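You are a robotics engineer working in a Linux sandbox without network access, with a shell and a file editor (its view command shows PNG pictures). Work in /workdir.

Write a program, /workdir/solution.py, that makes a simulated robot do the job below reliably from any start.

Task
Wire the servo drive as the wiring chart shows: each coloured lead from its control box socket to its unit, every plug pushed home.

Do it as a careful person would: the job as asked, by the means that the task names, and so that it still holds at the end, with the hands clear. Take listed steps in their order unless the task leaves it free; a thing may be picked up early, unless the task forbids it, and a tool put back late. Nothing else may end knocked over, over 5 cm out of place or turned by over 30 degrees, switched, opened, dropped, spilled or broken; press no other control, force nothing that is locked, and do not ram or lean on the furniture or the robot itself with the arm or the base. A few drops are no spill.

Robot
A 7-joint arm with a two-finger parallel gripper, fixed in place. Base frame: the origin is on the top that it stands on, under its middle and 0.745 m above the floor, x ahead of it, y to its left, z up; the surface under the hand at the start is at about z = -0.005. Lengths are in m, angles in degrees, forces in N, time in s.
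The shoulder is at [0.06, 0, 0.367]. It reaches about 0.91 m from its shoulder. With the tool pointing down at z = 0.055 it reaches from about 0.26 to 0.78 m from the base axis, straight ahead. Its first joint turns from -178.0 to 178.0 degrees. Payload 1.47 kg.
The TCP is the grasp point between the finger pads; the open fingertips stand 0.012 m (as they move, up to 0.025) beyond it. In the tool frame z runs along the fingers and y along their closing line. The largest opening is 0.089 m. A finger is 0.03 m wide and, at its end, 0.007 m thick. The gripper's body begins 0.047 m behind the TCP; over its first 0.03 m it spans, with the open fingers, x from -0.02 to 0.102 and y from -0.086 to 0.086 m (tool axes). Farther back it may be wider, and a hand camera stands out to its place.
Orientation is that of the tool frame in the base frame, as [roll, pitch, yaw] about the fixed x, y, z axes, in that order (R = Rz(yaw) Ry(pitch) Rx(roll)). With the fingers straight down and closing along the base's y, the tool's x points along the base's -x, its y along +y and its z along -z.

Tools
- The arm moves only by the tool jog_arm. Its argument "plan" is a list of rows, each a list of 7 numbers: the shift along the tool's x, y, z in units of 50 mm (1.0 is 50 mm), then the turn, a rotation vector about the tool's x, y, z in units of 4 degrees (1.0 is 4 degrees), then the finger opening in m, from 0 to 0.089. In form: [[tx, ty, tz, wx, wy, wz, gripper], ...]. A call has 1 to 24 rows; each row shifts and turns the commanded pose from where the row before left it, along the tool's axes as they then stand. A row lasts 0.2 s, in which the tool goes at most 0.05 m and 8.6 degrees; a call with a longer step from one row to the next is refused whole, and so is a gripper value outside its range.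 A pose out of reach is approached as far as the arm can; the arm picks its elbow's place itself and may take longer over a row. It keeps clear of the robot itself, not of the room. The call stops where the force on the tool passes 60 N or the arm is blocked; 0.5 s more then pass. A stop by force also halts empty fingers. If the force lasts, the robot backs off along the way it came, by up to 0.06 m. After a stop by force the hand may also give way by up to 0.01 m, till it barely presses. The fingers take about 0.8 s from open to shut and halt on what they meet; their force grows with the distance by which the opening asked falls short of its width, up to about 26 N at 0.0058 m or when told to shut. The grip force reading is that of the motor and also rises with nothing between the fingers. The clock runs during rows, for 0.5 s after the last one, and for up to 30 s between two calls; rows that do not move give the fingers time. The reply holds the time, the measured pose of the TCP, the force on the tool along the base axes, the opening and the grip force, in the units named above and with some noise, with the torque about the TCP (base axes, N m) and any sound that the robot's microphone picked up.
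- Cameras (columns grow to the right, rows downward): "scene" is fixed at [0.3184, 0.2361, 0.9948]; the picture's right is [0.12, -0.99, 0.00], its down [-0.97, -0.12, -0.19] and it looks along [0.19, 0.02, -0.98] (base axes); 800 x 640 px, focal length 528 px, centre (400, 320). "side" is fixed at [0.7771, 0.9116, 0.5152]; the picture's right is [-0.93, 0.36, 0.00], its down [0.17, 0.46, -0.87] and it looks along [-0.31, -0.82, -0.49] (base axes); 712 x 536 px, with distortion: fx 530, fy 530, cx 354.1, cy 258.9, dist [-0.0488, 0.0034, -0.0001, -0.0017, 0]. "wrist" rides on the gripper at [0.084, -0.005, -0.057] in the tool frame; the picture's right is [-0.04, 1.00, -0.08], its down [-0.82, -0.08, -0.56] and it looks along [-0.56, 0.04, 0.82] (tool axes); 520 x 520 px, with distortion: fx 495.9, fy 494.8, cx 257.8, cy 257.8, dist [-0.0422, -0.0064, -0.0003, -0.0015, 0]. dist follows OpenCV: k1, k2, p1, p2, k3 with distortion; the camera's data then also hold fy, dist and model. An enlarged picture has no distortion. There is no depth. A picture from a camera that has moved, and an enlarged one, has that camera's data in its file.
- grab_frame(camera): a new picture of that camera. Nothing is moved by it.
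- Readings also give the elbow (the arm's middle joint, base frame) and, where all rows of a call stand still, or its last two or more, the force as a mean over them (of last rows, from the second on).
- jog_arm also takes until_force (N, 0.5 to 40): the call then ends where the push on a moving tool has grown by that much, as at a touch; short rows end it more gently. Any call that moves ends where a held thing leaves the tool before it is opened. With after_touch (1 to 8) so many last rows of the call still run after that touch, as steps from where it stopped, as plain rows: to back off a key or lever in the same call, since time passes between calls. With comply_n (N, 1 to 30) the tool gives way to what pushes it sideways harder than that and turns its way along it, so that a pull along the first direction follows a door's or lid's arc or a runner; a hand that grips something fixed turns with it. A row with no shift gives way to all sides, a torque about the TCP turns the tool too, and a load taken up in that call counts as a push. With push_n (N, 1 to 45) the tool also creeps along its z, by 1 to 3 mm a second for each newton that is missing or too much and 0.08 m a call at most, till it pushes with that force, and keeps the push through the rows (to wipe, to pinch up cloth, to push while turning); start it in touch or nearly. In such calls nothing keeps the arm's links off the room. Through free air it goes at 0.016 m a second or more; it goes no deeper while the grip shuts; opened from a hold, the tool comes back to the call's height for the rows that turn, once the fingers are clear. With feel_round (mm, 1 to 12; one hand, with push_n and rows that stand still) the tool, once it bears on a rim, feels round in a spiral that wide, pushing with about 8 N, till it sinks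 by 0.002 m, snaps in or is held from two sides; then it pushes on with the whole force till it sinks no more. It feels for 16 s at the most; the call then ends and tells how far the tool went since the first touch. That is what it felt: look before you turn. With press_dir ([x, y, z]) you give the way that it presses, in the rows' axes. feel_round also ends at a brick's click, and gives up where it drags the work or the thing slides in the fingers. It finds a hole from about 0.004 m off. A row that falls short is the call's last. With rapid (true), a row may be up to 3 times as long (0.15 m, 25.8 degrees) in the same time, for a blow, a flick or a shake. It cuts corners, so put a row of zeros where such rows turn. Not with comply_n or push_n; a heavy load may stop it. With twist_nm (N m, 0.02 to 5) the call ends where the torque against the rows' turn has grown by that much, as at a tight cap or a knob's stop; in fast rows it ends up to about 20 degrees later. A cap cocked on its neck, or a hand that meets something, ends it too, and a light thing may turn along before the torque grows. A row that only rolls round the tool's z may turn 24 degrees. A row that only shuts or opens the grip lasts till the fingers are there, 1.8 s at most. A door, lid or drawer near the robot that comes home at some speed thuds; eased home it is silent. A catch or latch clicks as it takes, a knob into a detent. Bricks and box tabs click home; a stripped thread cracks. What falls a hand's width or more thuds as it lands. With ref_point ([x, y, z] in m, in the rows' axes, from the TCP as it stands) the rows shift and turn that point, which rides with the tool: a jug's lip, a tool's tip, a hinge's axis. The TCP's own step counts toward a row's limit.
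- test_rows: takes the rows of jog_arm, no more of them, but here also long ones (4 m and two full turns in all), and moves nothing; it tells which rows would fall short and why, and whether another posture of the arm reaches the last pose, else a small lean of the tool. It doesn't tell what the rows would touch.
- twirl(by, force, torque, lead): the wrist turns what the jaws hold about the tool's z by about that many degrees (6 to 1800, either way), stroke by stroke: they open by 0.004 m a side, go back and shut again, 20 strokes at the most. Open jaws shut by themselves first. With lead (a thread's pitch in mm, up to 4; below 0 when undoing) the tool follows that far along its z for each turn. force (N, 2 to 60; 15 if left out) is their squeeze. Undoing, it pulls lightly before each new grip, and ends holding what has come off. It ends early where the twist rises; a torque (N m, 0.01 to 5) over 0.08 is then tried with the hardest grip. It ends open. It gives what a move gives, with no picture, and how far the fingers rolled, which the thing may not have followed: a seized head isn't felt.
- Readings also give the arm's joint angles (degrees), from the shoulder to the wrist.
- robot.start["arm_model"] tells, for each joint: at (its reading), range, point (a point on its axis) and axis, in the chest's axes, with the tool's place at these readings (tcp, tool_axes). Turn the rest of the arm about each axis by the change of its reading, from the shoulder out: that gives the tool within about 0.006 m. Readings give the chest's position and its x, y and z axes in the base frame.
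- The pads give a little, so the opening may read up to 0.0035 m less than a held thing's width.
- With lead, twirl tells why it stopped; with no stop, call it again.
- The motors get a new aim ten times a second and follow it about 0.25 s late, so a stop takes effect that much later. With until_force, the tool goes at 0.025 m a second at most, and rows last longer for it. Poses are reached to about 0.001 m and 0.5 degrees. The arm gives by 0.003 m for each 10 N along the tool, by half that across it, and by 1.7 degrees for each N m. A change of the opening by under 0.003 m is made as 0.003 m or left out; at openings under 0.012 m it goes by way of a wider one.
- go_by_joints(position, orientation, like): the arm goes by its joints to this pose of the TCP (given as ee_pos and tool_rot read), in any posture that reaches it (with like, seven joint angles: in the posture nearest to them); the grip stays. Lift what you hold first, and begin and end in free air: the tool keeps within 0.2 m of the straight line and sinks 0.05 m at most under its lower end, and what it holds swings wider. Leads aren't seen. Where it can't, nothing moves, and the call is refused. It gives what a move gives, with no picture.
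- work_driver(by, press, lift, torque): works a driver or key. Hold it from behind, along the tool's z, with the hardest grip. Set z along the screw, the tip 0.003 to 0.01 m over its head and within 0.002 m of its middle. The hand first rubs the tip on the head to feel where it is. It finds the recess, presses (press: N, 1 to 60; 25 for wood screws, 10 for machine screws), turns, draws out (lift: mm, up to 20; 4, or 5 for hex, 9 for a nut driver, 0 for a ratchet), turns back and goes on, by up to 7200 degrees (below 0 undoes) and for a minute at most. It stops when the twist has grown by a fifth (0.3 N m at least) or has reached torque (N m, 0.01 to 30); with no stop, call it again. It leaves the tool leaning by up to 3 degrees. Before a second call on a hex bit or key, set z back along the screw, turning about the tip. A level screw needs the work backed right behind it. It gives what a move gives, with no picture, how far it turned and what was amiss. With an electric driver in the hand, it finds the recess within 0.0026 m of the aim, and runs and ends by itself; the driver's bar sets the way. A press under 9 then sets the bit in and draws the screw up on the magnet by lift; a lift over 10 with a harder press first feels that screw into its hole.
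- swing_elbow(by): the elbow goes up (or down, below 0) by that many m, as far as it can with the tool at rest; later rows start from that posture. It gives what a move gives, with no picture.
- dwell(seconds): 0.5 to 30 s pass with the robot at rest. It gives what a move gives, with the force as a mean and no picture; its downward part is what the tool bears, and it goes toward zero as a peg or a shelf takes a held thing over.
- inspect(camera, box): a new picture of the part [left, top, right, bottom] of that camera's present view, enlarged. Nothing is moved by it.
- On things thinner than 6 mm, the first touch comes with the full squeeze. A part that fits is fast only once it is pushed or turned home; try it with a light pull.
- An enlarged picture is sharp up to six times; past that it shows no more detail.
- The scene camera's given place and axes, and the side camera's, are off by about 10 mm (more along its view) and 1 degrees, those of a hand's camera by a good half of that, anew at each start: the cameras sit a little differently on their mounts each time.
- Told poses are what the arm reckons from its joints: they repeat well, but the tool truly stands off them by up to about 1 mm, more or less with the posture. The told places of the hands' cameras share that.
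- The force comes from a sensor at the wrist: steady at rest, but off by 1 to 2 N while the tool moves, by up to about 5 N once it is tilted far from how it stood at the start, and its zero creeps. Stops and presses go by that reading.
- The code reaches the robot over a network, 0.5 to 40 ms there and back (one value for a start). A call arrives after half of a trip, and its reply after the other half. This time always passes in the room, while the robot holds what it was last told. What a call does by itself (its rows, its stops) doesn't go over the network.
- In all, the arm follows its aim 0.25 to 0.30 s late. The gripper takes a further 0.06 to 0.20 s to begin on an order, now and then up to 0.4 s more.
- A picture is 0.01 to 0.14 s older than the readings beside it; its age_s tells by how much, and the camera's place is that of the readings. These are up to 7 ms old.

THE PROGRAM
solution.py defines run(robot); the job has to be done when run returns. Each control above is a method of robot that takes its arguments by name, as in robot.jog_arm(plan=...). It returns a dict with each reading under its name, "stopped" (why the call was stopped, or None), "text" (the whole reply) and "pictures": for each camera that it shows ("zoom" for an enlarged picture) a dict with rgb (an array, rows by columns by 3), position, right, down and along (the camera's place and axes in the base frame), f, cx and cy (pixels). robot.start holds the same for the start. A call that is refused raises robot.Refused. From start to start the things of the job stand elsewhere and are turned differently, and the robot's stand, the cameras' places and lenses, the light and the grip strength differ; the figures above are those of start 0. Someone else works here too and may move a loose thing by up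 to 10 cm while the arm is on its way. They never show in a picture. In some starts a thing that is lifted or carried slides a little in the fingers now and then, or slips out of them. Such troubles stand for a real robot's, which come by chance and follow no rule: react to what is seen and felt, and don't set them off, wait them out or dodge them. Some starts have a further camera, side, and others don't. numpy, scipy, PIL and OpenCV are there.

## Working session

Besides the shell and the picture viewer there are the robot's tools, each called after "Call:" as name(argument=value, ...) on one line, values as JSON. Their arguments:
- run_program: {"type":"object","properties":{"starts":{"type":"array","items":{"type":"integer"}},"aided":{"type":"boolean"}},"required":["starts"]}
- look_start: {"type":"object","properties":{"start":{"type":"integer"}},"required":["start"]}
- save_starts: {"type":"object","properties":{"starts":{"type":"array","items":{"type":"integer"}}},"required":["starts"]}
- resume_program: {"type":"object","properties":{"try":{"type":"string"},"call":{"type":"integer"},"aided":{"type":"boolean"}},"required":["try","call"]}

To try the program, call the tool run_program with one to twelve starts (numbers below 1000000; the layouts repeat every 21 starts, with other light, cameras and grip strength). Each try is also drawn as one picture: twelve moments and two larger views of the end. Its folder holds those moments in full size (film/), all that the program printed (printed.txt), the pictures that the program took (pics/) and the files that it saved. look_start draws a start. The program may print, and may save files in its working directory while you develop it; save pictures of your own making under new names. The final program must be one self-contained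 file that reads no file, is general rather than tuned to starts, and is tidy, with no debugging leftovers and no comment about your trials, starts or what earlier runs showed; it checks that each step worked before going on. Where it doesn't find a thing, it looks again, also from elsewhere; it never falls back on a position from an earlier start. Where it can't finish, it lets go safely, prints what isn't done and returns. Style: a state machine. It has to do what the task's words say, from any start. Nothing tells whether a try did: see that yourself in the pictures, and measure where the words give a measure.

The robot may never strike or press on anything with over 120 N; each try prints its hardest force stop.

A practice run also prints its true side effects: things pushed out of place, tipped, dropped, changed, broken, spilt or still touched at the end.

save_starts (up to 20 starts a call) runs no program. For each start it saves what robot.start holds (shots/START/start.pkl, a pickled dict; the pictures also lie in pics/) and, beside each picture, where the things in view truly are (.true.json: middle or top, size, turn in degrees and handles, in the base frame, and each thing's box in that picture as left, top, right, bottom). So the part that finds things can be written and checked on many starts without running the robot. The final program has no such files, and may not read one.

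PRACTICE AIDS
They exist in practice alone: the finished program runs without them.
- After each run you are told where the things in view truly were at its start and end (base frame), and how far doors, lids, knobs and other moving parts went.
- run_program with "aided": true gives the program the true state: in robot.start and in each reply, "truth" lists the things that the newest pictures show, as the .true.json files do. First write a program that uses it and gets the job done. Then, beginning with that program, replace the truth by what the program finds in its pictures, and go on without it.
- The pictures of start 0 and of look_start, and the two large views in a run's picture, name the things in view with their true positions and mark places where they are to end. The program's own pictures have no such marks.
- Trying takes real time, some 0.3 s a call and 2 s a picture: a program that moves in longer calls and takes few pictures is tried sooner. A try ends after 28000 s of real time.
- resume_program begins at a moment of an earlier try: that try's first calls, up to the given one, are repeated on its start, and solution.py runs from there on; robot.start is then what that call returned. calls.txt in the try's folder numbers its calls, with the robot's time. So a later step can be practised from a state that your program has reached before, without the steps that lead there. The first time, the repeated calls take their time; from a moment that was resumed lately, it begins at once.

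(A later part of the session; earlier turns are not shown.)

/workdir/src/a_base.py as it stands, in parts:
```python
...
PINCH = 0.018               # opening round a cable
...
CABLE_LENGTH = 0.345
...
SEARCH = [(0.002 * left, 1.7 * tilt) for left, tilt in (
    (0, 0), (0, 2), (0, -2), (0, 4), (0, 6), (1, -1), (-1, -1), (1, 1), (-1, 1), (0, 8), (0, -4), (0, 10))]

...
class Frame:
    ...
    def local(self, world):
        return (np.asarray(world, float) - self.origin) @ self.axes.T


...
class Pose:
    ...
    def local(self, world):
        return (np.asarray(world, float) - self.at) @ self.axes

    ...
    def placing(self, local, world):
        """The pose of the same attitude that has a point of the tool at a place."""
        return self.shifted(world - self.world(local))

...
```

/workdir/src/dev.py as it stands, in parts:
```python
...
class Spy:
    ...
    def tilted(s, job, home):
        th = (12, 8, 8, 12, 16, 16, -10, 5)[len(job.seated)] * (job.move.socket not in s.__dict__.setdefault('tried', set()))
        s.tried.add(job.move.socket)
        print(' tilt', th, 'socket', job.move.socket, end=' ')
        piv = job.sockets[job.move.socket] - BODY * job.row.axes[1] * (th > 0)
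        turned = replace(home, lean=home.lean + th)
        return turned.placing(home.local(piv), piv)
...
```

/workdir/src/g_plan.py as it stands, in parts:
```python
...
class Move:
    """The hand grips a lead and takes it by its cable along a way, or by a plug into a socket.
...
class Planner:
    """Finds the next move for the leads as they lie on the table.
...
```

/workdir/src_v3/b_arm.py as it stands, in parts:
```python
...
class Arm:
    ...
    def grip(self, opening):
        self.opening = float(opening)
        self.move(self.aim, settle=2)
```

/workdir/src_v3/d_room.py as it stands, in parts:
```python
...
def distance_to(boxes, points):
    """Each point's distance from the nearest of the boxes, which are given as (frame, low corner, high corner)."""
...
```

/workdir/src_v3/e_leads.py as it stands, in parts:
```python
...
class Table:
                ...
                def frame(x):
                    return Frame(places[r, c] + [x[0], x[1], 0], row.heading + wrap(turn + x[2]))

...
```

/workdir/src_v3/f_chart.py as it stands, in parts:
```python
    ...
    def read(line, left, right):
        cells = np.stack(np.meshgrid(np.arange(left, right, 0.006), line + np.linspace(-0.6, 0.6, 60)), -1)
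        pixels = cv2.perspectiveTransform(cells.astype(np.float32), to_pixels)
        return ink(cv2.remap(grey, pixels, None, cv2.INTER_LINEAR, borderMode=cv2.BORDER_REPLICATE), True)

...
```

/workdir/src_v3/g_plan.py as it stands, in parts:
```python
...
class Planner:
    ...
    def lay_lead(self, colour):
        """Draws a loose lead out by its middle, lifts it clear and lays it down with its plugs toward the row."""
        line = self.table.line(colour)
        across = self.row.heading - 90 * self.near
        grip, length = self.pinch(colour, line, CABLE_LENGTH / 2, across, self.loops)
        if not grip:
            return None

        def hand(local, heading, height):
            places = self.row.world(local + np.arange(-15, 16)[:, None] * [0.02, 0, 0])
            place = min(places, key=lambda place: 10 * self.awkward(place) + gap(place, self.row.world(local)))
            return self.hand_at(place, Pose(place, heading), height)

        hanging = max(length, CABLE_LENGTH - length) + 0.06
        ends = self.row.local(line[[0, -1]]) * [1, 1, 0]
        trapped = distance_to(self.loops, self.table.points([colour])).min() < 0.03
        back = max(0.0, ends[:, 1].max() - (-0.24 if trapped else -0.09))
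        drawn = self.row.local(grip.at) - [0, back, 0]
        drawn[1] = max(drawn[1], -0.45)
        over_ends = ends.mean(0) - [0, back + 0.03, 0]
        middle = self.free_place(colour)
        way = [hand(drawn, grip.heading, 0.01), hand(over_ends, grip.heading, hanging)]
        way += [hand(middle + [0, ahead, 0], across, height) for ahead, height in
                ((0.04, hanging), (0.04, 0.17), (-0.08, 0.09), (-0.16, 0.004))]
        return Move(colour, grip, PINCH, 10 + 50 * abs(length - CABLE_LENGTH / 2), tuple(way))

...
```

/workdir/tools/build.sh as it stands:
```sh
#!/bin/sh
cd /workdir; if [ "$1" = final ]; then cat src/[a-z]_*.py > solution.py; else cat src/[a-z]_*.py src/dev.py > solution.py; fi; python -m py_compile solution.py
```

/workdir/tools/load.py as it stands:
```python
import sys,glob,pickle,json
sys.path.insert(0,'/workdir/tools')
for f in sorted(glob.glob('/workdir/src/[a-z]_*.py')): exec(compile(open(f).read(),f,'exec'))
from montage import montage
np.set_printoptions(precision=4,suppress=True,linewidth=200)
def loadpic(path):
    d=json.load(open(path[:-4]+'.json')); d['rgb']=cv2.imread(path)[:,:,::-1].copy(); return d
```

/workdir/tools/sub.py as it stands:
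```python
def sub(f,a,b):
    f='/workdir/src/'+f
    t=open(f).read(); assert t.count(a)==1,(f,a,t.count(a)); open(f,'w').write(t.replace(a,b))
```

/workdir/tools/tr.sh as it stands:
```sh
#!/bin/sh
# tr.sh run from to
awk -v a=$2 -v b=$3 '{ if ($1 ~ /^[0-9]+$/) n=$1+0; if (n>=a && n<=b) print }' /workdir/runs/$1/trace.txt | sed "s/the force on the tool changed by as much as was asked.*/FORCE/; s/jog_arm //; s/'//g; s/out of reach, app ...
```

```bash
cd /workdir && cp src_v3/g_plan.py src/g_plan.py && cat > /tmp/e.py <<'EOF'
exec(open('/workdir/tools/sub.py').read())
sub('g_plan.py','''        return Move(colour, grip, PINCH, 10 + 50 * abs(length - CABLE_LENGTH / 2), tuple(way))''',
'''        cost = 10 + 50 * abs(length - CABLE_LENGTH / 2) + 15 * (distance_to(self.loops, grip.at) < 0.005)
        return Move(colour, grip, PINCH, cost, tuple(way))''')
EOF
python /tmp/e.py && tools/build.sh
```

```text
(no output)
```

Call:
run_program(starts=[39,27,19], aided=true)

```text
start 39: the program ran to its end; ended at 1506 s after 886 calls; force stops 0; side effects: none; picture: runs/020_start39/film.png
truly, at the start (base frame, m): red lead middle [0.263, -0.278, -0.001]; red plug middle [0.39, -0.292, 0.002], turned -123.0 degrees; red plug middle [0.306, -0.37, 0.002], turned -127.0 degrees; blue lead middle [0.224, -0.071, -0.004]; blue plug middle [0.313, 0.006, 0.002], turned -68.0 degrees; blue plug middle [0.333, -0.089, 0.002], turned -89.0 degrees; green lead middle [0.261, -0.266, -0.002]; green plug middle [0.343, -0.17, 0.002], turned -66.0 degrees; green plug middle [0.38, -0.319, 0.002], turned -90.0 degrees; yellow lead middle [0.164, -0.514, -0.004]; yellow plug middle [0.29, -0.448, 0.002], turned -83.0 degrees; yellow plug middle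 [0.233, -0.601, 0.002], turned -125.0 degrees; wiring chart middle [0.623, -0.464, 0.203], turned -92.0 degrees
truly, at the end (base frame, m): red lead middle [0.314, -0.2, 0.023]; red plug middle [0.404, -0.084, 0.037], turned -91.0 degrees; red plug middle [0.402, -0.305, 0.036], turned -91.0 degrees; blue lead middle [0.303, -0.278, 0.013]; blue plug middle [0.403, -0.199, 0.036], turned -89.0 degrees; blue plug middle [0.401, -0.347, 0.036], turned -91.0 degrees; green lead middle [0.319, -0.521, 0.023]; green plug middle [0.401, -0.39, 0.036], turned -91.0 degrees; green plug middle [0.398, -0.653, 0.037], turned -92.0 degrees; yellow lead middle [0.302, -0.5, 0.014]; yellow plug middle [0.401, -0.432, 0.036], turned -90.0 degrees; yellow plug middle [0.399, -0.539, 0.036], turned -91.0 degrees; wiring chart middle [0.623, -0.464, 0.203], turned -92.0 degrees
cal [ 1.4 -3.9  1.3 10.1 -2.8  1.6] 42 [ -63.1  -21.    21.    63.1 -284.4 -169.9  170.   284.9]
 tilt 12 socket 6 xxxx tilt 8 socket 3 xxx tilt 8 socket 1 xxx tilt 12 socket 5 xxxx367 lay_out: the lead has caught on something
 tilt 16 socket 7 xxxxxxxxx tilt 16 socket 2 xxxxxxxxxxx tilt -10 socket 0 no snap 762 red 0
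push again 766 red 0
 tilt 5 socket 4 xxxAll four leads are wired.

start 27: the program ran to its end; ended at 2003 s after 1135 calls; force stops 0; side effects: none; picture: runs/020_start27/film.png
truly, at the start (base frame, m): red lead middle [0.486, -0.396, -0.004]; red plug middle [0.507, -0.29, 0.0], turned -43.0 degrees; red plug middle [0.593, -0.338, 0.0], turned -36.0 degrees; blue lead middle [0.347, -0.091, -0.005]; blue plug middle [0.4, 0.01, 0.0], turned -74.0 degrees; blue plug middle [0.473, -0.096, 0.0], turned -50.0 degrees; green lead middle [0.558, -0.24, -0.001]; green plug middle [0.534, -0.207, 0.0], turned -76.0 degrees; green plug middle [0.599, -0.225, 0.0], turned -27.0 degrees; yellow lead middle [0.558, -0.448, -0.005]; yellow plug middle [0.533, -0.317, 0.0], turned -22.0 degrees; yellow plug middle [0.68, -0.401, 0.0], turned -34.0 degrees; wiring chart middle [0.657, 0.047, 0.184], turned -45.0 degrees
truly, at the end (base frame, m): red lead middle [0.371, -0.075, 0.017]; red plug middle [0.367, 0.066, 0.035], turned -49.0 degrees; red plug middle [0.513, -0.1, 0.035], turned -49.0 degrees; blue lead middle [0.416, -0.141, 0.013]; blue plug middle [0.443, -0.02, 0.035], turned -49.0 degrees; blue plug middle [0.541, -0.132, 0.035], turned -49.0 degrees; green lead middle [0.6, -0.312, 0.03]; green plug middle [0.569, -0.164, 0.035], turned 131.0 degrees; green plug middle [0.743, -0.361, 0.035], turned 131.0 degrees; yellow lead middle [0.557, -0.305, 0.012]; yellow plug middle [0.597, -0.195, 0.035], turned -48.0 degrees; yellow plug middle [0.668, -0.275, 0.035], turned -49.0 degrees; wiring chart middle [0.657, 0.047, 0.184], turned -45.0 degrees
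cal [ -1.7   7.9   5.8  -3.1   1.5 -14.2] 44 [ -63.7  -21.2   21.2   63.7 -285.1 -169.8  169.7  285.1]
 tilt 12 socket 1 xxxxxxxxxxno snap 183 blue 1
191 check_plug: the blue plug is not seen in its socket
 tilt 0 socket 1  tilt 8 socket 5 xxxx tilt 8 socket 0 xxx tilt 12 socket 4 xxxxno snap 482 red 4
push again 486 red 4
 tilt 16 socket 6 xxxxxxxxxxno snap 636 yellow 6
644 check_plug: the yellow plug is not seen in its socket
 tilt 0 socket 6  tilt 16 socket 3 xxxxxxxxxxno snap 823 yellow 3
831 check_plug: the yellow plug is not seen in its socket
 tilt 0 socket 3  tilt -10 socket 7 xxno snap 1032 green 7
push again 1036 green 7
 tilt 5 socket 2 xAll four leads are wired.

start 19: the program ran to its end; ended at 1690 s after 939 calls; force stops 0; side effects: none; picture: runs/020_start19/film.png
truly, at the start (base frame, m): red lead middle [0.201, -0.418, -0.004]; red plug middle [0.311, -0.352, 0.001], turned -91.0 degrees; red plug middle [0.296, -0.508, 0.001], turned -110.0 degrees; blue lead middle [0.221, -0.165, -0.005]; blue plug middle [0.296, -0.095, 0.001], turned -85.0 degrees; blue plug middle [0.345, -0.17, 0.001], turned -73.0 degrees; green lead middle [0.224, -0.382, -0.005]; green plug middle [0.34, -0.324, 0.001], turned -85.0 degrees; green plug middle [0.317, -0.428, 0.001], turned -81.0 degrees; yellow lead middle [0.149, -0.611, -0.005]; yellow plug middle [0.25, -0.558, 0.001], turned -98.0 degrees; yellow plug middle [0.258, -0.671, 0.001], turned -89.0 degrees; wiring chart middle [0.587, -0.393, 0.185], turned -85.0 degrees
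truly, at the end (base frame, m): red lead middle [0.301, -0.27, 0.023]; red plug middle [0.4, -0.374, 0.037], turned 95.0 degrees; red plug middle [0.378, -0.156, 0.037], turned 96.0 degrees; blue lead middle [0.297, -0.354, 0.014]; blue plug middle [0.39, -0.27, 0.037], turned -84.0 degrees; blue plug middle [0.404, -0.417, 0.037], turned -85.0 degrees; green lead middle [0.341, -0.601, 0.024]; green plug middle [0.409, -0.461, 0.037], turned -85.0 degrees; green plug middle [0.435, -0.723, 0.037], turned -85.0 degrees; yellow lead middle [0.316, -0.569, 0.014]; yellow plug middle [0.413, -0.505, 0.037], turned -85.0 degrees; yellow plug middle [0.423, -0.609, 0.037], turned -85.0 degrees; wiring chart middle [0.587, -0.393, 0.185], turned -85.0 degrees
cal [ 2.4  4.4 -3.9 -5.7 -3.3  2.3] 44 [ -66.   -22.    22.    66.  -284.9 -170.   170.   285.3]
 tilt 12 socket 6 xxx tilt 8 socket 3 xxx tilt 8 socket 1 xno snap 248 blue 1
push again 252 blue 1
 tilt 12 socket 5 xxxx tilt 16 socket 0 xxxxxxxxxxno snap 542 red 0
550 check_plug: the red plug is not seen in its socket
 tilt 0 socket 0  tilt 16 socket 4 xxxxxxxxx tilt -10 socket 7 xx tilt 5 socket 2 xAll four leads are wired.
```

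```bash
cd /workdir && for s in 39 27 19; do echo == $s; grep -E "^(FOUND|INSERT|OFF|TROUBLE)" runs/020_start$s/trace.txt | cut -c1-170 | head -60; done
```

```text
== 39
FOUND 10.2 tipped 10.2 [ 3.3 -9.4 -7.3]
INSERT 121 yellow 6 roll -25 first [  1.1 -11.1  -1.1] end [ 0.2 -0.2 -1.1  0.  -0.3] max 17.6 snap
OFF yellow 6 2.6
FOUND 6.8 tipped 6.8 [ 0.2 -9.2 -5.4]
INSERT 194 yellow 3 roll 0 first [ -0.5 -11.5   0.6] end [ 0.  -0.3 -1.1 -0.2  0.2] max 20.2 snap
OFF yellow 3 1.6
FOUND 6.8 tipped 6.8 [ 0.  -8.4 -5.5]
INSERT 264 blue 1 roll 0 first [ -0.1 -10.9  -0.9] end [ 0.   0.2 -1.1 -0.3 -0.2] max 18.0 snap
OFF blue 1 0.6
FOUND 10.2 tipped 10.2 [-3.7 -6.4 -7.8]
INSERT 345 blue 5 roll 25 first [  0.8 -11.5  -0.6] end [-0.6 -0.2 -1.6  0.   0.4] max 32.5 snap
OFF blue 5 2.2
TROUBLE the lead has caught on something
FOUND 13.6 tipped 13.6 [  4.9  -8.9 -10.1]
INSERT 529 green 7 roll -25 first [  1.2 -10.4  -0.3] end [ 1.   0.3 -1.9 -0.2 -0.2] max 21.1 snap
OFF green 7 2.8
FOUND 17.0 tipped 17.0 [  0.1  -6.8 -11.6]
INSERT 689 green 2 roll 0 first [  0.2 -10.1   0.5] end [-0.1  0.4 -0.4  1.8 -0.3] max 19.2 snap
OFF green 2 2.0
FOUND 0.0 tipped 0.0 [-0.2 -7.2  1.8]
INSERT 762 red 0 roll 0 first [-0.1 -9.8  0.6] end [ 0.  -5.9  1.2  1.9 -1.5] max 38.2 
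OFF red 0 7.6
OFF red 0 7.6
INSERT 784 red 0 roll 0 first [-0.2 -7.6  0.1] end [-0.3 -0.7  0.1 -1.7 -0.4] max 18.0 snap
OFF red 0 0.6
FOUND 6.8 tipped 6.800000000000001 [-0.4 -8.7 -4. ]
INSERT 857 red 4 roll 0 first [ -0.8 -11.4  -1.3] end [-0.4 -0.1 -0.1  1.1 -0.3] max 23.2 snap
OFF red 4 0.2
OFF yellow 6 2.0
OFF yellow 3 1.4
OFF blue 1 1.0
OFF blue 5 1.8
OFF green 7 1.4
OFF green 2 1.8
OFF red 0 0.2
OFF red 4 -0.0
== 27
FOUND -6.8 tipped -6.800000000000001 [-0.1 -6.3  3.8]
INSERT 183 blue 1 roll 0 first [  0.  -10.7  -0.9] end [-0.3  5.8 -4.4  5.6 -0.2] max 38.7 
OFF blue 1 None
OFF blue 1 None
OFF blue 1 None
TROUBLE the blue plug is not seen in its socket
FOUND 0.0 tipped 0.0 [-0.  -6.6  0.3]
INSERT 225 blue 1 roll 0 first [-0.  -6.6 -0.2] end [-0.2  1.7 -0.9 -0.5 -0.1] max 16.6 snap
OFF blue 1 -0.3
FOUND 10.2 tipped 10.2 [-0.2 -5.8 -7.7]
INSERT 304 blue 5 roll 0 first [ -0.8 -11.3  -0.5] end [-0.2  3.4 -1.   0.1 -0.4] max 16.8 snap
OFF blue 5 1.9
FOUND 6.8 tipped 6.8 [ 0.2 -6.3 -6.8]
INSERT 395 red 0 roll 0 first [  0.1 -11.1   1.3] end [ 0.4  6.4 -2.6 -0.3 -0.2] max 19.0 snap
OFF red 0 1.7
FOUND 10.2 tipped 10.2 [-3.7 -8.  -8. ]
INSERT 482 red 4 roll 25 first [ -0.5 -11.4  -0.2] end [-0.5  5.9 -2.   1.8 -0.4] max 39.7 
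OFF red 4 7.7
OFF red 4 7.7
INSERT 502 red 4 roll 25 first [ 0.4 -7.6 -0. ] end [ 0.1  5.8 -0.2 -1.4 -0.3] max 20.3 snap
OFF red 4 1.7
FOUND -6.8 tipped -6.799999999999997 [-1.7 -4.1  4.3]
INSERT 636 yellow 6 roll -25 first [  0.1 -11.5  -0.2] end [ 2.2  7.6 -4.4  2.9  1.5] max 12.3 
OFF yellow 6 None
OFF yellow 6 None
OFF yellow 6 None
TROUBLE the yellow plug is not seen in its socket
FOUND 0.0 tipped 0.0 [ 0.4 -4.8  0.1]
INSERT 675 yellow 6 roll -25 first [ 0.7 -6.4 -0.1] end [ 0.4  0.5 -0.2  0.3 -0.3] max 12.5 snap
OFF yellow 6 0.5
FOUND -6.8 tipped -6.800000000000001 [ 0.4 -6.1  5. ]
INSERT 823 yellow 3 roll 0 first [ -0.5 -10.7  -0.6] end [ 0.1  7.  -3.2  4.2  0.1] max 36.8 
OFF yellow 3 None
OFF yellow 3 None
OFF yellow 3 None
TROUBLE the yellow plug is not seen in its socket
FOUND 0.0 tipped 0.0 [-0.4 -4.2  0.6]
INSERT 894 yellow 3 roll 0 first [-0.3 -8.3 -0.1] end [-0.3  3.2 -0.8  0.2  0.4] max 16.3 snap
OFF yellow 3 0.1
FOUND -3.4 tipped 0.0 [-1.  -6.9  1.6]
INSERT 1032 green 7 roll -25 first [ -0.1 -10.6  -0.4] end [ 0.9  6.6 -2.8  4.   0.2] max 36.1 
OFF green 7 2.1
OFF green 7 2.1
INSERT 1053 green 7 roll -25 first [-0.3 -2.   0.4] end [ 0.2  1.2 -0.3 -0.5 -0.7] max 14.1 snap
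OFF green 7 -0.1
FOUND 3.4 tipped 3.4000000000000004 [-0.1 -5.8 -3.9]
INSERT 1105 green 2 roll 0 first [  0.4 -10.6   0. ] end [-0.1  7.2 -2.  -0.2 -0.3] max 24.2 snap
OFF green 2 0.3
OFF blue 1 -0.1
OFF blue 5 1.5
OFF red 0 1.1
OFF red 4 1.5
OFF yellow 6 0.7
OFF yellow 3 0.1
OFF green 7 -0.3
OFF green 2 0.3
== 19
FOUND 6.8 tipped 6.800000000000001 [ 2.7 -5.8 -7.3]
INSERT 121 yellow 6 roll -25 first [  0.5 -11.9  -0.4] end [ 0.6 -0.3 -2.6 -0.8 -1.9] max 35.3 snap
OFF yellow 6 3.2
FOUND 6.8 tipped 6.8 [-0.5 -8.9 -5.1]
INSERT 195 yellow 3 roll 0 first [  0.9 -12.3  -0.4] end [-0.5 -0.4 -0.7  0.3 -0.3] max 22.7 snap
OFF yellow 3 1.4
FOUND 3.4 tipped 3.4000000000000004 [-0.4 -8.3 -5. ]
INSERT 248 blue 1 roll 0 first [  0.3 -11.8   0.2] end [-0.7 -3.2 -3.2 -1.  -1.7] max 37.8 
OFF blue 1 5.0
OFF blue 1 5.0
INSERT 266 blue 1 roll 0 first [-0.3 -5.2 -0.3] end [-0.4 -1.6 -0.2 -1.7 -0.3] max 14.1 snap
OFF blue 1 0.2
FOUND 10.2 tipped 10.2 [-3.7 -9.8 -7.2]
INSERT 344 blue 5 roll 25 first [  0.7 -12.6  -0.5] end [-0.6 -0.8 -0.8 -0.3 -0. ] max 26.7 snap
OFF blue 5 1.4
FOUND -6.8 tipped -6.800000000000001 [ 0.3 -7.8  4.7]
INSERT 542 red 0 roll 0 first [-0.6 -9.6 -0.6] end [ 3.5  0.  -7.   8.3  0. ] max 34.2 
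OFF red 0 None
OFF red 0 None
OFF red 0 None
TROUBLE the red plug is not seen in its socket
FOUND 0.0 tipped 0.0 [-0.4 -6.7  0.8]
INSERT 634 red 0 roll 0 first [  0.2 -11.2  -0. ] end [-0.4 -0.4  0.6 -0.4 -0.3] max 19.7 snap
OFF red 0 -0.4
FOUND 13.6 tipped 13.6 [-5.3 -9.6 -9.6]
INSERT 772 red 4 roll 25 first [  0.2 -11.9  -1.2] end [-1.  -0.5 -1.2 -0.4  0.1] max 36.9 snap
OFF red 4 2.0
FOUND -3.4 tipped -3.4000000000000004 [-1.7 -8.9  2.4]
INSERT 861 green 7 roll -25 first [  0.5 -12.3  -1.1] end [-0.3 -0.6 -1.   6.   0.4] max 36.0 snap
OFF green 7 0.0
FOUND 3.4 tipped 3.4000000000000004 [-0.3 -9.1 -2.8]
INSERT 909 green 2 roll 0 first [ -0.  -12.2   0. ] end [-0.2 -0.3 -1.5 -0.4 -0.4] max 25.6 snap
OFF green 2 0.6
OFF yellow 6 1.6
OFF yellow 3 1.2
OFF blue 1 0.2
OFF blue 5 0.4
OFF red 0 -0.6
OFF red 4 1.4
OFF green 7 0.2
OFF green 2 0.4
```

```bash
cd /workdir && cat > /tmp/e.py <<'EOF'
exec(open('/workdir/tools/sub.py').read())
sub('a_base.py','''    (0, 0), (0, 2), (0, -2), (0, 4), (0, 6), (1, -1), (-1, -1), (1, 1), (-1, 1), (0, 8), (0, -4), (0, 10))]''',
'''    (0, 0), (0, 2), (0, -2), (0, 4), (0, 6), (0, 8), (0, 10), (1, -1), (-1, -1), (1, 1), (-1, 1), (0, -4))]''')
EOF
python /tmp/e.py && cp src/dev.py /tmp/dev_plain.py && cat >> src/dev.py <<'EOF'
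TH = (8, 10, 10, 8, 11, 6, 5, 11)
_plug_in = Planner.plug_in
def plug_in(self, plug, socket):
    global LEAN, UNIT_LEAN
    th = TH[len(self.job.seated)] * (socket not in self.job.robot.__dict__.setdefault('tried', set()))
    LEAN, UNIT_LEAN = 4.0 - th, 12.0 - th
    self.th = th
    return _plug_in(self, plug, socket)
Planner.plug_in = plug_in
_homes = Planner.homes
def homes(self, plug, grip, socket):
    return tuple(replace(h, lean=h.lean - self.th) for h in _homes(self, plug, replace(grip, lean=grip.lean + self.th).placing(grip.local(plug.frame.origin), plug.frame.origin), socket))
Planner.homes = homes
EOF
sed -i 's/th = (12, 8, 8, 12, 16, 16, -10, 5)\[/th = TH[/' src/dev.py && tools/build.sh
```

```text
(no output)
```

Call:
run_program(starts=[39,27,19], aided=true)

```text
start 39: the program ran to its end; ended at 1423 s after 834 calls; force stops 0; side effects: none; picture: runs/021_start39/film.png
truly, at the start (base frame, m): red lead middle [0.263, -0.278, -0.001]; red plug middle [0.39, -0.292, 0.002], turned -123.0 degrees; red plug middle [0.306, -0.37, 0.002], turned -127.0 degrees; blue lead middle [0.224, -0.071, -0.004]; blue plug middle [0.313, 0.006, 0.002], turned -68.0 degrees; blue plug middle [0.333, -0.089, 0.002], turned -89.0 degrees; green lead middle [0.261, -0.266, -0.002]; green plug middle [0.343, -0.17, 0.002], turned -66.0 degrees; green plug middle [0.38, -0.319, 0.002], turned -90.0 degrees; yellow lead middle [0.164, -0.514, -0.004]; yellow plug middle [0.29, -0.448, 0.002], turned -83.0 degrees; yellow plug middle [0.233, -0.601, 0.002], turned -125.0 degrees; wiring chart middle [0.623, -0.464, 0.203], turned -92.0 degrees
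truly, at the end (base frame, m): red lead middle [0.314, -0.199, 0.023]; red plug middle [0.404, -0.084, 0.037], turned -90.0 degrees; red plug middle [0.402, -0.305, 0.037], turned -91.0 degrees; blue lead middle [0.304, -0.273, 0.013]; blue plug middle [0.403, -0.199, 0.036], turned -90.0 degrees; blue plug middle [0.401, -0.347, 0.037], turned -91.0 degrees; green lead middle [0.318, -0.52, 0.036]; green plug middle [0.398, -0.653, 0.037], turned 88.0 degrees; green plug middle [0.401, -0.39, 0.037], turned 90.0 degrees; yellow lead middle [0.302, -0.499, 0.015]; yellow plug middle [0.401, -0.432, 0.037], turned -91.0 degrees; yellow plug middle [0.399, -0.539, 0.036], turned -91.0 degrees; wiring chart middle [0.623, -0.464, 0.203], turned -92.0 degrees
23 measure_sockets: it found no way there; nothing moved
cal [ 1.7 -3.6  1.1  9.1 -3.2  1.5] 44 [ -63.1  -21.1   21.    63.2 -284.6 -169.9  169.9  284.8]
 tilt 8 socket 6 xxx tilt 10 socket 3 xxxx tilt 10 socket 7 xxxno snap 328 green 7
push again 332 green 7
 tilt 8 socket 2 xxxxxxno snap 461 green 2
push again 465 green 2
 tilt 11 socket 1 xxxx tilt 6 socket 5 xxx tilt 5 socket 0  tilt 11 socket 4 xxxno snap 785 red 4
push again 789 red 4
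All four leads are wired.

start 27: the program ran to its end; ended at 2559 s after 1431 calls; force stops 2, the hardest at 60 N; side effects: none; picture: runs/021_start27/film.png
truly, at the start (base frame, m): red lead middle [0.486, -0.396, -0.004]; red plug middle [0.507, -0.29, 0.0], turned -43.0 degrees; red plug middle [0.593, -0.338, 0.0], turned -36.0 degrees; blue lead middle [0.347, -0.091, -0.005]; blue plug middle [0.4, 0.01, 0.0], turned -74.0 degrees; blue plug middle [0.473, -0.096, 0.0], turned -50.0 degrees; green lead middle [0.558, -0.24, -0.001]; green plug middle [0.534, -0.207, 0.0], turned -76.0 degrees; green plug middle [0.599, -0.225, 0.0], turned -27.0 degrees; yellow lead middle [0.558, -0.448, -0.005]; yellow plug middle [0.533, -0.317, 0.0], turned -22.0 degrees; yellow plug middle [0.68, -0.401, 0.0], turned -34.0 degrees; wiring chart middle [0.657, 0.047, 0.184], turned -45.0 degrees
truly, at the end (base frame, m): red lead middle [0.378, -0.107, 0.009]; red plug middle [0.513, -0.1, 0.035], turned 131.0 degrees; red plug middle [0.357, 0.039, 0.0], turned 162.0 degrees; blue lead middle [0.416, -0.232, 0.005]; blue plug middle [0.328, -0.153, 0.0], turned -1.0 degrees; blue plug middle [0.541, -0.133, 0.035], turned -48.0 degrees; green lead middle [0.602, -0.312, 0.027]; green plug middle [0.569, -0.164, 0.035], turned 131.0 degrees; green plug middle [0.744, -0.362, 0.035], turned 131.0 degrees; yellow lead middle [0.556, -0.303, 0.012]; yellow plug middle [0.597, -0.195, 0.035], turned -49.0 degrees; yellow plug middle [0.668, -0.275, 0.035], turned -49.0 degrees; wiring chart middle [0.657, 0.047, 0.184], turned -45.0 degrees
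cal [ -1.9   7.5   6.2  -1.7   0.8 -13.7] 44 [ -63.6  -21.2   21.2   63.6 -284.9 -169.8  169.9  285.1]
 tilt 8 socket 1 xxxxxxno snap 151 blue 1
push again 155 blue 1
163 push_again: the fingers don't hold the lead 0.0
gone blue 1
 tilt 0 socket 1  tilt 10 socket 5 xxxxno snap 302 blue 5
push again 306 blue 5
314 push_again: the fingers don't hold the lead 0.0
 tilt 10 socket 0 xxxxxxno snap 449 red 0
457 check_plug: the red plug is not seen in its socket
 tilt 0 socket 0 xxxxxxno snap 594 red 0
602 check_plug: the red plug is not seen in its socket
623 lay_out: the lead has caught on something
646 lay_out: the lead has caught on something
 tilt 10 socket 6 xxxxxno snap 739 yellow 6
push again 743 yellow 6
751 push_again: the fingers don't hold the lead 0.0
 tilt 8 socket 3 xxxxgone yellow 6
 tilt 0 socket 6  tilt 11 socket 7 xxxxno snap 996 green 7
push again 1000 green 7
no snap 1019 green 7
push again 1024 green 7
no snap 1045 green 7
push again 1050 green 7
1056 push_again: the green plug does not go home
 tilt 0 socket 7  tilt 6 socket 2 x tilt 0 socket 0  tilt 11 socket 4 xxxxno snap 1327 red 4
push again 1331 red 4
1340 push_again: the fingers don't hold the lead 0.0
push again 1349 blue 5
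no snap 1365 blue 5
push again 1370 blue 5
1379 push_again: the fingers don't hold the lead 0.0
push again 1387 blue 5
1396 push_again: the fingers don't hold the lead 0.0
push again 1404 blue 5
1413 push_again: the fingers don't hold the lead 0.0
push again 1421 blue 5
1427 push_again: the fingers don't hold the lead 0.0
Not done, not home at both ends: red, blue.

start 19: the program ran to its end; ended at 1246 s after 707 calls; force stops 0; side effects: none; picture: runs/021_start19/film.png
truly, at the start (base frame, m): red lead middle [0.201, -0.418, -0.004]; red plug middle [0.311, -0.352, 0.001], turned -91.0 degrees; red plug middle [0.296, -0.508, 0.001], turned -110.0 degrees; blue lead middle [0.221, -0.165, -0.005]; blue plug middle [0.296, -0.095, 0.001], turned -85.0 degrees; blue plug middle [0.345, -0.17, 0.001], turned -73.0 degrees; green lead middle [0.224, -0.382, -0.005]; green plug middle [0.34, -0.324, 0.001], turned -85.0 degrees; green plug middle [0.317, -0.428, 0.001], turned -81.0 degrees; yellow lead middle [0.149, -0.611, -0.005]; yellow plug middle [0.25, -0.558, 0.001], turned -98.0 degrees; yellow plug middle [0.258, -0.671, 0.001], turned -89.0 degrees; wiring chart middle [0.587, -0.393, 0.185], turned -85.0 degrees
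truly, at the end (base frame, m): red lead middle [0.297, -0.275, 0.019]; red plug middle [0.378, -0.156, 0.037], turned -84.0 degrees; red plug middle [0.4, -0.374, 0.037], turned -85.0 degrees; blue lead middle [0.297, -0.354, 0.013]; blue plug middle [0.389, -0.27, 0.037], turned -84.0 degrees; blue plug middle [0.404, -0.417, 0.037], turned -85.0 degrees; green lead middle [0.34, -0.6, 0.024]; green plug middle [0.409, -0.461, 0.037], turned -85.0 degrees; green plug middle [0.435, -0.723, 0.037], turned -86.0 degrees; yellow lead middle [0.316, -0.569, 0.014]; yellow plug middle [0.413, -0.505, 0.037], turned -84.0 degrees; yellow plug middle [0.423, -0.609, 0.037], turned -85.0 degrees; wiring chart middle [0.587, -0.393, 0.185], turned -85.0 degrees
cal [ 2.3  4.5 -3.8 -5.7 -4.2  1.6] 44 [ -66.   -22.    22.    66.  -285.1 -170.   170.1  285.1]
 tilt 8 socket 6 x tilt 10 socket 3 xxx tilt 10 socket 1 xxx tilt 8 socket 5 xxx tilt 11 socket 0 xxx tilt 6 socket 4 x tilt 5 socket 7 no snap 574 green 7
push again 578 green 7
 tilt 11 socket 2 xno snap 653 green 2
push again 657 green 2
All four leads are wired.
```

```bash
cd /workdir && for s in 27; do echo == $s; grep -E "^(FOUND|INSERT|OFF|TROUBLE)" runs/021_start$s/trace.txt | cut -c1-150 | head -120; done; grep -n "force" runs/021_start27/trace.txt | grep -v until_force | cut -c1-260 | head; tools/tr.sh 021_start39 19 26 260
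```

```text
== 27
FOUND 17.0 tipped 8.5 [ -0.1  -6.4 -14.5]
INSERT 151 blue 1 roll 0 first [  0.3 -11.1  -0.3] end [ 0.5  4.6 -6.3  7.3  0.1] max 41.1 
OFF blue 1 16.3
OFF blue 1 16.3
TROUBLE the fingers don't hold the lead 0.0
FOUND 0.0 tipped 0.0 [ 0.  -5.8  0.2]
INSERT 225 blue 1 roll 0 first [ -0.2 -14.5   0.2] end [ 0.  -0.4 -0.4 -0.9 -0.6] max 14.9 snap
OFF blue 1 0.3
FOUND 10.2 tipped 0.0 [-3.9 -6.1 -7.6]
INSERT 302 blue 5 roll 25 first [ -0.2 -11.4  -0.7] end [-1.5  6.1 -2.6 -1.4  0.2] max 24.2 
OFF blue 5 14.3
OFF blue 5 14.3
TROUBLE the fingers don't hold the lead 0.0
FOUND 17.0 tipped 10.2 [  0.   -5.6 -15.8]
INSERT 449 red 0 roll 0 first [  0.8 -12.3   0.3] end [ 4.9  7.  -5.2  8.7 -0.2] max 38.2 
OFF red 0 None
OFF red 0 None
OFF red 0 None
TROUBLE the red plug is not seen in its socket
FOUND 17.0 tipped 10.2 [  0.5  -6.5 -15.6]
INSERT 594 red 0 roll 0 first [  0.4 -10.9  -0.5] end [ 3.4  6.4 -5.2  8.7 -0.7] max 33.5 
OFF red 0 None
OFF red 0 None
OFF red 0 None
TROUBLE the red plug is not seen in its socket
TROUBLE the lead has caught on something
TROUBLE the lead has caught on something
FOUND 13.6 tipped 0.0 [ 4.8 -7.  -9.9]
INSERT 739 yellow 6 roll -25 first [  1.2 -13.3  -1. ] end [ 1.7  6.5 -3.7  0.4  0.6] max 17.0 
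OFF yellow 6 17.1
OFF yellow 6 17.1
TROUBLE the fingers don't hold the lead 0.0
FOUND 10.2 tipped 10.2 [-0.4 -6.3 -7.9]
INSERT 829 yellow 3 roll 0 first [ -0.  -15.3   0.2] end [-0.1  4.1 -0.8  0.8 -0.7] max 19.4 snap
OFF yellow 3 1.1
FOUND 0.0 tipped 0.0 [ 0.1 -6.6  0.2]
INSERT 889 yellow 6 roll -25 first [ -0.1 -10.   -0.3] end [ 0.3 -0.1 -0.4 -0.1  0.1] max 16.6 snap
OFF yellow 6 0.7
FOUND 10.2 tipped 0.0 [ 3.3 -6.7 -7.2]
INSERT 996 green 7 roll -25 first [  0.9 -11.3  -0.9] end [ 1.1  6.5 -2.5 -1.7 -0.4] max 18.2 
OFF green 7 12.3
OFF green 7 12.3
INSERT 1019 green 7 roll -25 first [  0.4 -12.6  -0.1] end [ 0.4  7.  -1.4 -3.1  0.3] max 24.8 
OFF green 7 9.9
OFF green 7 9.9
INSERT 1045 green 7 roll -25 first [ -0.2 -33.6  -0.1] end [  2.7 -26.8  -4.9  -0.6   0.2] max 34.6 
OFF green 7 8.9
OFF green 7 8.9
TROUBLE the green plug does not go home
FOUND 0.0 tipped 0.0 [-0.1 -6.2  0.4]
INSERT 1123 green 7 roll -25 first [-0.4 -8.7  0.3] end [ 0.2  0.  -0.8 -2.1 -0.1] max 15.2 snap
OFF green 7 -0.7
FOUND 3.4 tipped 3.4 [-0.2 -7.3 -3.6]
INSERT 1175 green 2 roll 0 first [  0.3 -10.6  -0.3] end [-0.   5.7 -0.9 -0.4 -0.3] max 16.7 snap
OFF green 2 -0.1
FOUND 0.0 tipped 0.0 [-0.1 -5.5  0. ]
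INSERT 1240 red 0 roll 0 first [ 0.2 -6.7 -0.2] end [ 0.2  2.  -0.9  0.1 -0.4] max 16.7 snap
OFF red 0 0.3
FOUND 10.2 tipped 0.0 [-3.6 -5.1 -7.6]
INSERT 1327 red 4 roll 25 first [ -0.6 -10.8   0.2] end [-0.8  6.1 -2.5 -0.8 -0.6] max 25.9 
OFF red 4 14.7
OFF red 4 14.7
TROUBLE the fingers don't hold the lead 0.0
OFF blue 1 1.7
OFF blue 5 8.9
INSERT 1365 blue 5 roll 25 first [ -0.3 -12.7   0.4] end [-1.8  5.4 -1.8 -0.6 -0.2] max 2.1 
OFF blue 5 9.1
OFF blue 5 9.1
TROUBLE the fingers don't hold the lead 0.0
OFF blue 1 1.7
OFF blue 5 9.5
TROUBLE the fingers don't hold the lead 0.0
OFF blue 1 1.7
OFF blue 5 9.5
TROUBLE the fingers don't hold the lead 0.0
OFF blue 1 2.1
OFF blue 5 9.3
TROUBLE the fingers don't hold the lead 0.0
824:  590 jog_arm {'plan': 5} 1009.8 [0.5118, -0.1026, 0.0384] [179.3, 2.6, -138.8] F [-0.1, 0.3, 0.4] g 0.016 q [-21, 33, 7, 129, -4, 17, 127] ['stops so far: 1, the hardest at 60 N', 'stopped in row 3: the force on the tool passed its limit at 60 N (the read
825:  591 jog_arm {'plan': 13} 1012.7 [0.5138, -0.1049, 0.0386] [179.0, 2.6, -139.2] F [-1.7, -0.9, 1.4] g 0.016 q [-21, 33, 7, 128, -3, 18, 126] ['stops so far: 2, the hardest at 60 N', 'stopped in row 13: the force on the tool passed its limit at 60 N (the r
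  19 {plan: 12} 22.7 [0.3066, -0.4204, 0.1564] [149.3, 12.7, 146.8] F [0.1, 0.1, -0.1] g 0.0889 q [-71, 26, -1, 115, 38, 58, 112] []
  20 grab_frame {camera: wrist} []
misses [0.1 0.1 0.1 0.1 0.1 0.1 0.1 0.1 0.1 0.1 0.1 0.1 0.1 0.1 0.1 0.1 0.  0.  0.1 0.1 0.  0.1 0.  0.1 0.1 0.  0.1 0. ]
  21 {plan: 11} 26.5 [0.3743, -0.312, 0.1915] [-159.8, 9.2, 157.8] F [0.0, 0.0, 0.1] g 0.0889 q [49, 33, -82, 144, 38, 23, 140] []
  22 grab_frame {camera: wrist} []
misses [0.1 0.  0.1 0.1 0.3 0.2 0.3 0.3 0.1 0.  0.  0.  0.1 0.1 0.1 0.2 0.1 0.1 0.2 0.2 0.6 0.5 0.6 0.7 0.4 0.3 0.4 0.3 0.7 0.8 0.9 0.9]
  23 {plan: 6} 28.4 [0.2442, -0.3667, 0.2954] [-179.9, 0.4, 179.4] F [0.4, 0.1, 0.2] g 0.0889 q [54, 18, -122, 132, 19, 59, 102] []
TROUBLE it found no way there; nothing moved
  24 grab_frame {camera: side} []
STATE recover
  25 {plan: 1} 29.2 [0.2443, -0.3666, 0.2952] [-179.9, 0.3, 179.3] F [0.0, 0.1, 0.0] g 0.0889 q [54, 18, -121, 132, 19, 59, 102] []
STATE find_row
  26 grab_frame {camera: scene} []
```

```bash
cd /workdir && for s in 39 19; do echo == $s; grep -E "^(FOUND|INSERT|OFF|TROUBLE)" runs/021_start$s/trace.txt | cut -c1-150 | head -36; done; cat tools/kept.py
```

```text
== 39
TROUBLE it found no way there; nothing moved
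FOUND 6.8 tipped 2.039999999999999 [ 2.4 -7.7 -4.9]
INSERT 147 yellow 6 roll -25 first [  0.9 -11.3  -1.3] end [ 0.6 -0.4 -0.5 -1.8 -1.8] max 30.2 snap
OFF yellow 6 3.3
FOUND 10.2 tipped 10.2 [ 0.3 -6.5 -6.9]
INSERT 225 yellow 3 roll 0 first [  0.5 -10.6  -0.8] end [ 0.4  0.6  0.  -0.  -0.4] max 18.9 snap
OFF yellow 3 0.1
FOUND 6.8 tipped 0.0 [ 3.  -7.4 -5.6]
INSERT 328 green 7 roll -25 first [  0.8 -11.2  -1.5] end [ 1.1 -4.6 -1.5 -4.5 -2.5] max 35.9 
OFF green 7 8.3
OFF green 7 8.3
INSERT 354 green 7 roll -25 first [ 0.6 -8.2  0.1] end [ 0.5 -3.3  0.3 -3.9  0. ] max 33.7 snap
OFF green 7 0.7
FOUND 17.0 tipped 10.2 [  0.1  -5.8 -12.5]
INSERT 461 green 2 roll 0 first [ 0.5 -7.8 -0.7] end [ 0.3 -2.3  1.1 -0.6 -1.9] max 37.5 
OFF green 2 6.9
OFF green 2 7.1
INSERT 482 green 2 roll 0 first [ 0.2 -7.   0.3] end [ 0.3 -1.4  0.6 -3.9  0.1] max 22.9 snap
OFF green 2 0.1
FOUND 10.2 tipped 10.2 [-0.1 -8.6 -7.7]
INSERT 566 blue 1 roll 0 first [  0.5 -10.2  -1.2] end [ 0.3  0.8 -1.  -0.1  0.4] max 23.2 snap
OFF blue 1 -0.1
FOUND 6.8 tipped 1.3599999999999994 [-1.8 -7.8 -4.4]
INSERT 646 blue 5 roll 25 first [ -0.2 -10.7   1.7] end [ 0.6  0.6 -0.3 -2.8 -0.3] max 39.8 snap
OFF blue 5 1.3
FOUND 0.0 tipped 0.0 [ 0.1 -5.3 -2.9]
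INSERT 714 red 0 roll 0 first [  0.3 -10.3  -1. ] end [ 0.2  0.7 -3.  -3.8 -0.2] max 37.8 snap
OFF red 0 -0.1
FOUND 6.8 tipped 1.3599999999999994 [-3.1 -6.3 -6.8]
INSERT 785 red 4 roll 25 first [ -0.7 -10.1  -0.8] end [-0.7 -1.7  0.2 -2.7  1.6] max 37.6 
OFF red 4 3.7
OFF red 4 3.9
INSERT 803 red 4 roll 25 first [ 0.3 -4.1 -0.1] end [ 0.3 -1.   0.1 -1.8 -0.1] max 14.3 snap
OFF red 4 -0.9
OFF yellow 6 2.1
OFF yellow 3 0.3
== 19
FOUND 3.4 tipped 3.4000000000000004 [ 1.8 -5.  -4.6]
INSERT 99 yellow 6 roll -25 first [  0.7 -11.7   0. ] end [ 0.9  0.  -2.7 -1.6 -0.8] max 34.5 snap
OFF yellow 6 1.8
FOUND 6.8 tipped 6.8 [-0.5 -5.8 -6.4]
INSERT 177 yellow 3 roll 0 first [  1.1 -11.5  -0.2] end [-0.4  0.2 -1.5 -0.1 -0.3] max 31.1 snap
OFF yellow 3 1.2
FOUND 6.8 tipped 6.8 [-0.2 -8.5 -5.9]
INSERT 253 blue 1 roll 0 first [  0.3 -11.7  -0.1] end [-0.3 -0.1 -1.6 -0.1 -1. ] max 35.2 snap
OFF blue 1 1.8
FOUND 6.8 tipped 2.039999999999999 [-2.7 -8.6 -4.8]
INSERT 326 blue 5 roll 25 first [  0.6 -11.8  -0.6] end [-0.7 -0.5 -0.5 -2.5  1.3] max 37.9 snap
OFF blue 5 1.6
FOUND 6.8 tipped 6.8 [-0.3 -6.6 -6.6]
INSERT 452 red 0 roll 0 first [ -0.9 -11.7  -1.3] end [-0.3 -0.4 -2.3 -0.6 -0.5] max 35.2 snap
OFF red 0 1.4
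FOUND 3.4 tipped 3.4000000000000004 [-1.6 -8.9 -3.2]
INSERT 499 red 4 roll 25 first [  0.6 -12.4  -0.5] end [-0.9 -0.8 -1.8 -0.7 -0.3] max 21.4 snap
OFF red 4 0.8
FOUND 0.0 tipped 0.0 [ 1.  -8.6 -2.2]
INSERT 574 green 7 roll -25 first [  0.9 -11.3  -0.3] end [ 1.1 -3.3 -2.7 -0.9 -1.1] max 36.4 
OFF green 7 6.8
OFF green 7 6.8
INSERT 596 green 7 roll -25 first [-0.2 -6.8  0.5] end [-0.1 -2.5  0.1 -3.1 -1.4] max 24.4 snap
OFF green 7 0.6
FOUND 3.4 tipped 3.4 [-0.3 -8.9 -6.9]
INSERT 653 green 2 roll 0 first [  0.2 -11.4  -1.4] end [-1.1 -5.7 -3.1 -0.8 -2.3] max 37.5 
OFF green 2 7.8
OFF green 2 7.8
INSERT 677 green 2 roll 0 first [-0.4 -7.4 -0.7] end [-0.4 -1.3 -0.6 -3.9 -0.7] max 26.5 snap
OFF green 2 0.0
OFF yellow 6 1.6
OFF yellow 3 1.0
OFF blue 1 0.6
OFF blue 5 1.2
OFF red 0 0.8
OFF red 4 0.8
import sys,pickle
exec(open('/workdir/tools/load.py').read())
ims=[];lab=[]
for spec in sys.argv[1:]:
    d,sel=spec.split(':'); sel=sel.split(',')
    for k in pickle.load(open(f'runs/{d}/kept.pkl','rb')):
        if 'picture' in k and (k['tag'] in sel or str(k['n']) in sel):
            ims.append(np.ascontiguousarray(k['picture']['rgb'][:,:,::-1])); lab.append(f"{d} {k['n']} {k['tag']} {k['colour']}")
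montage(ims,'/tmp/m.png',min(len(ims),4),.75 if len(ims)>3 else 1,lab)
```

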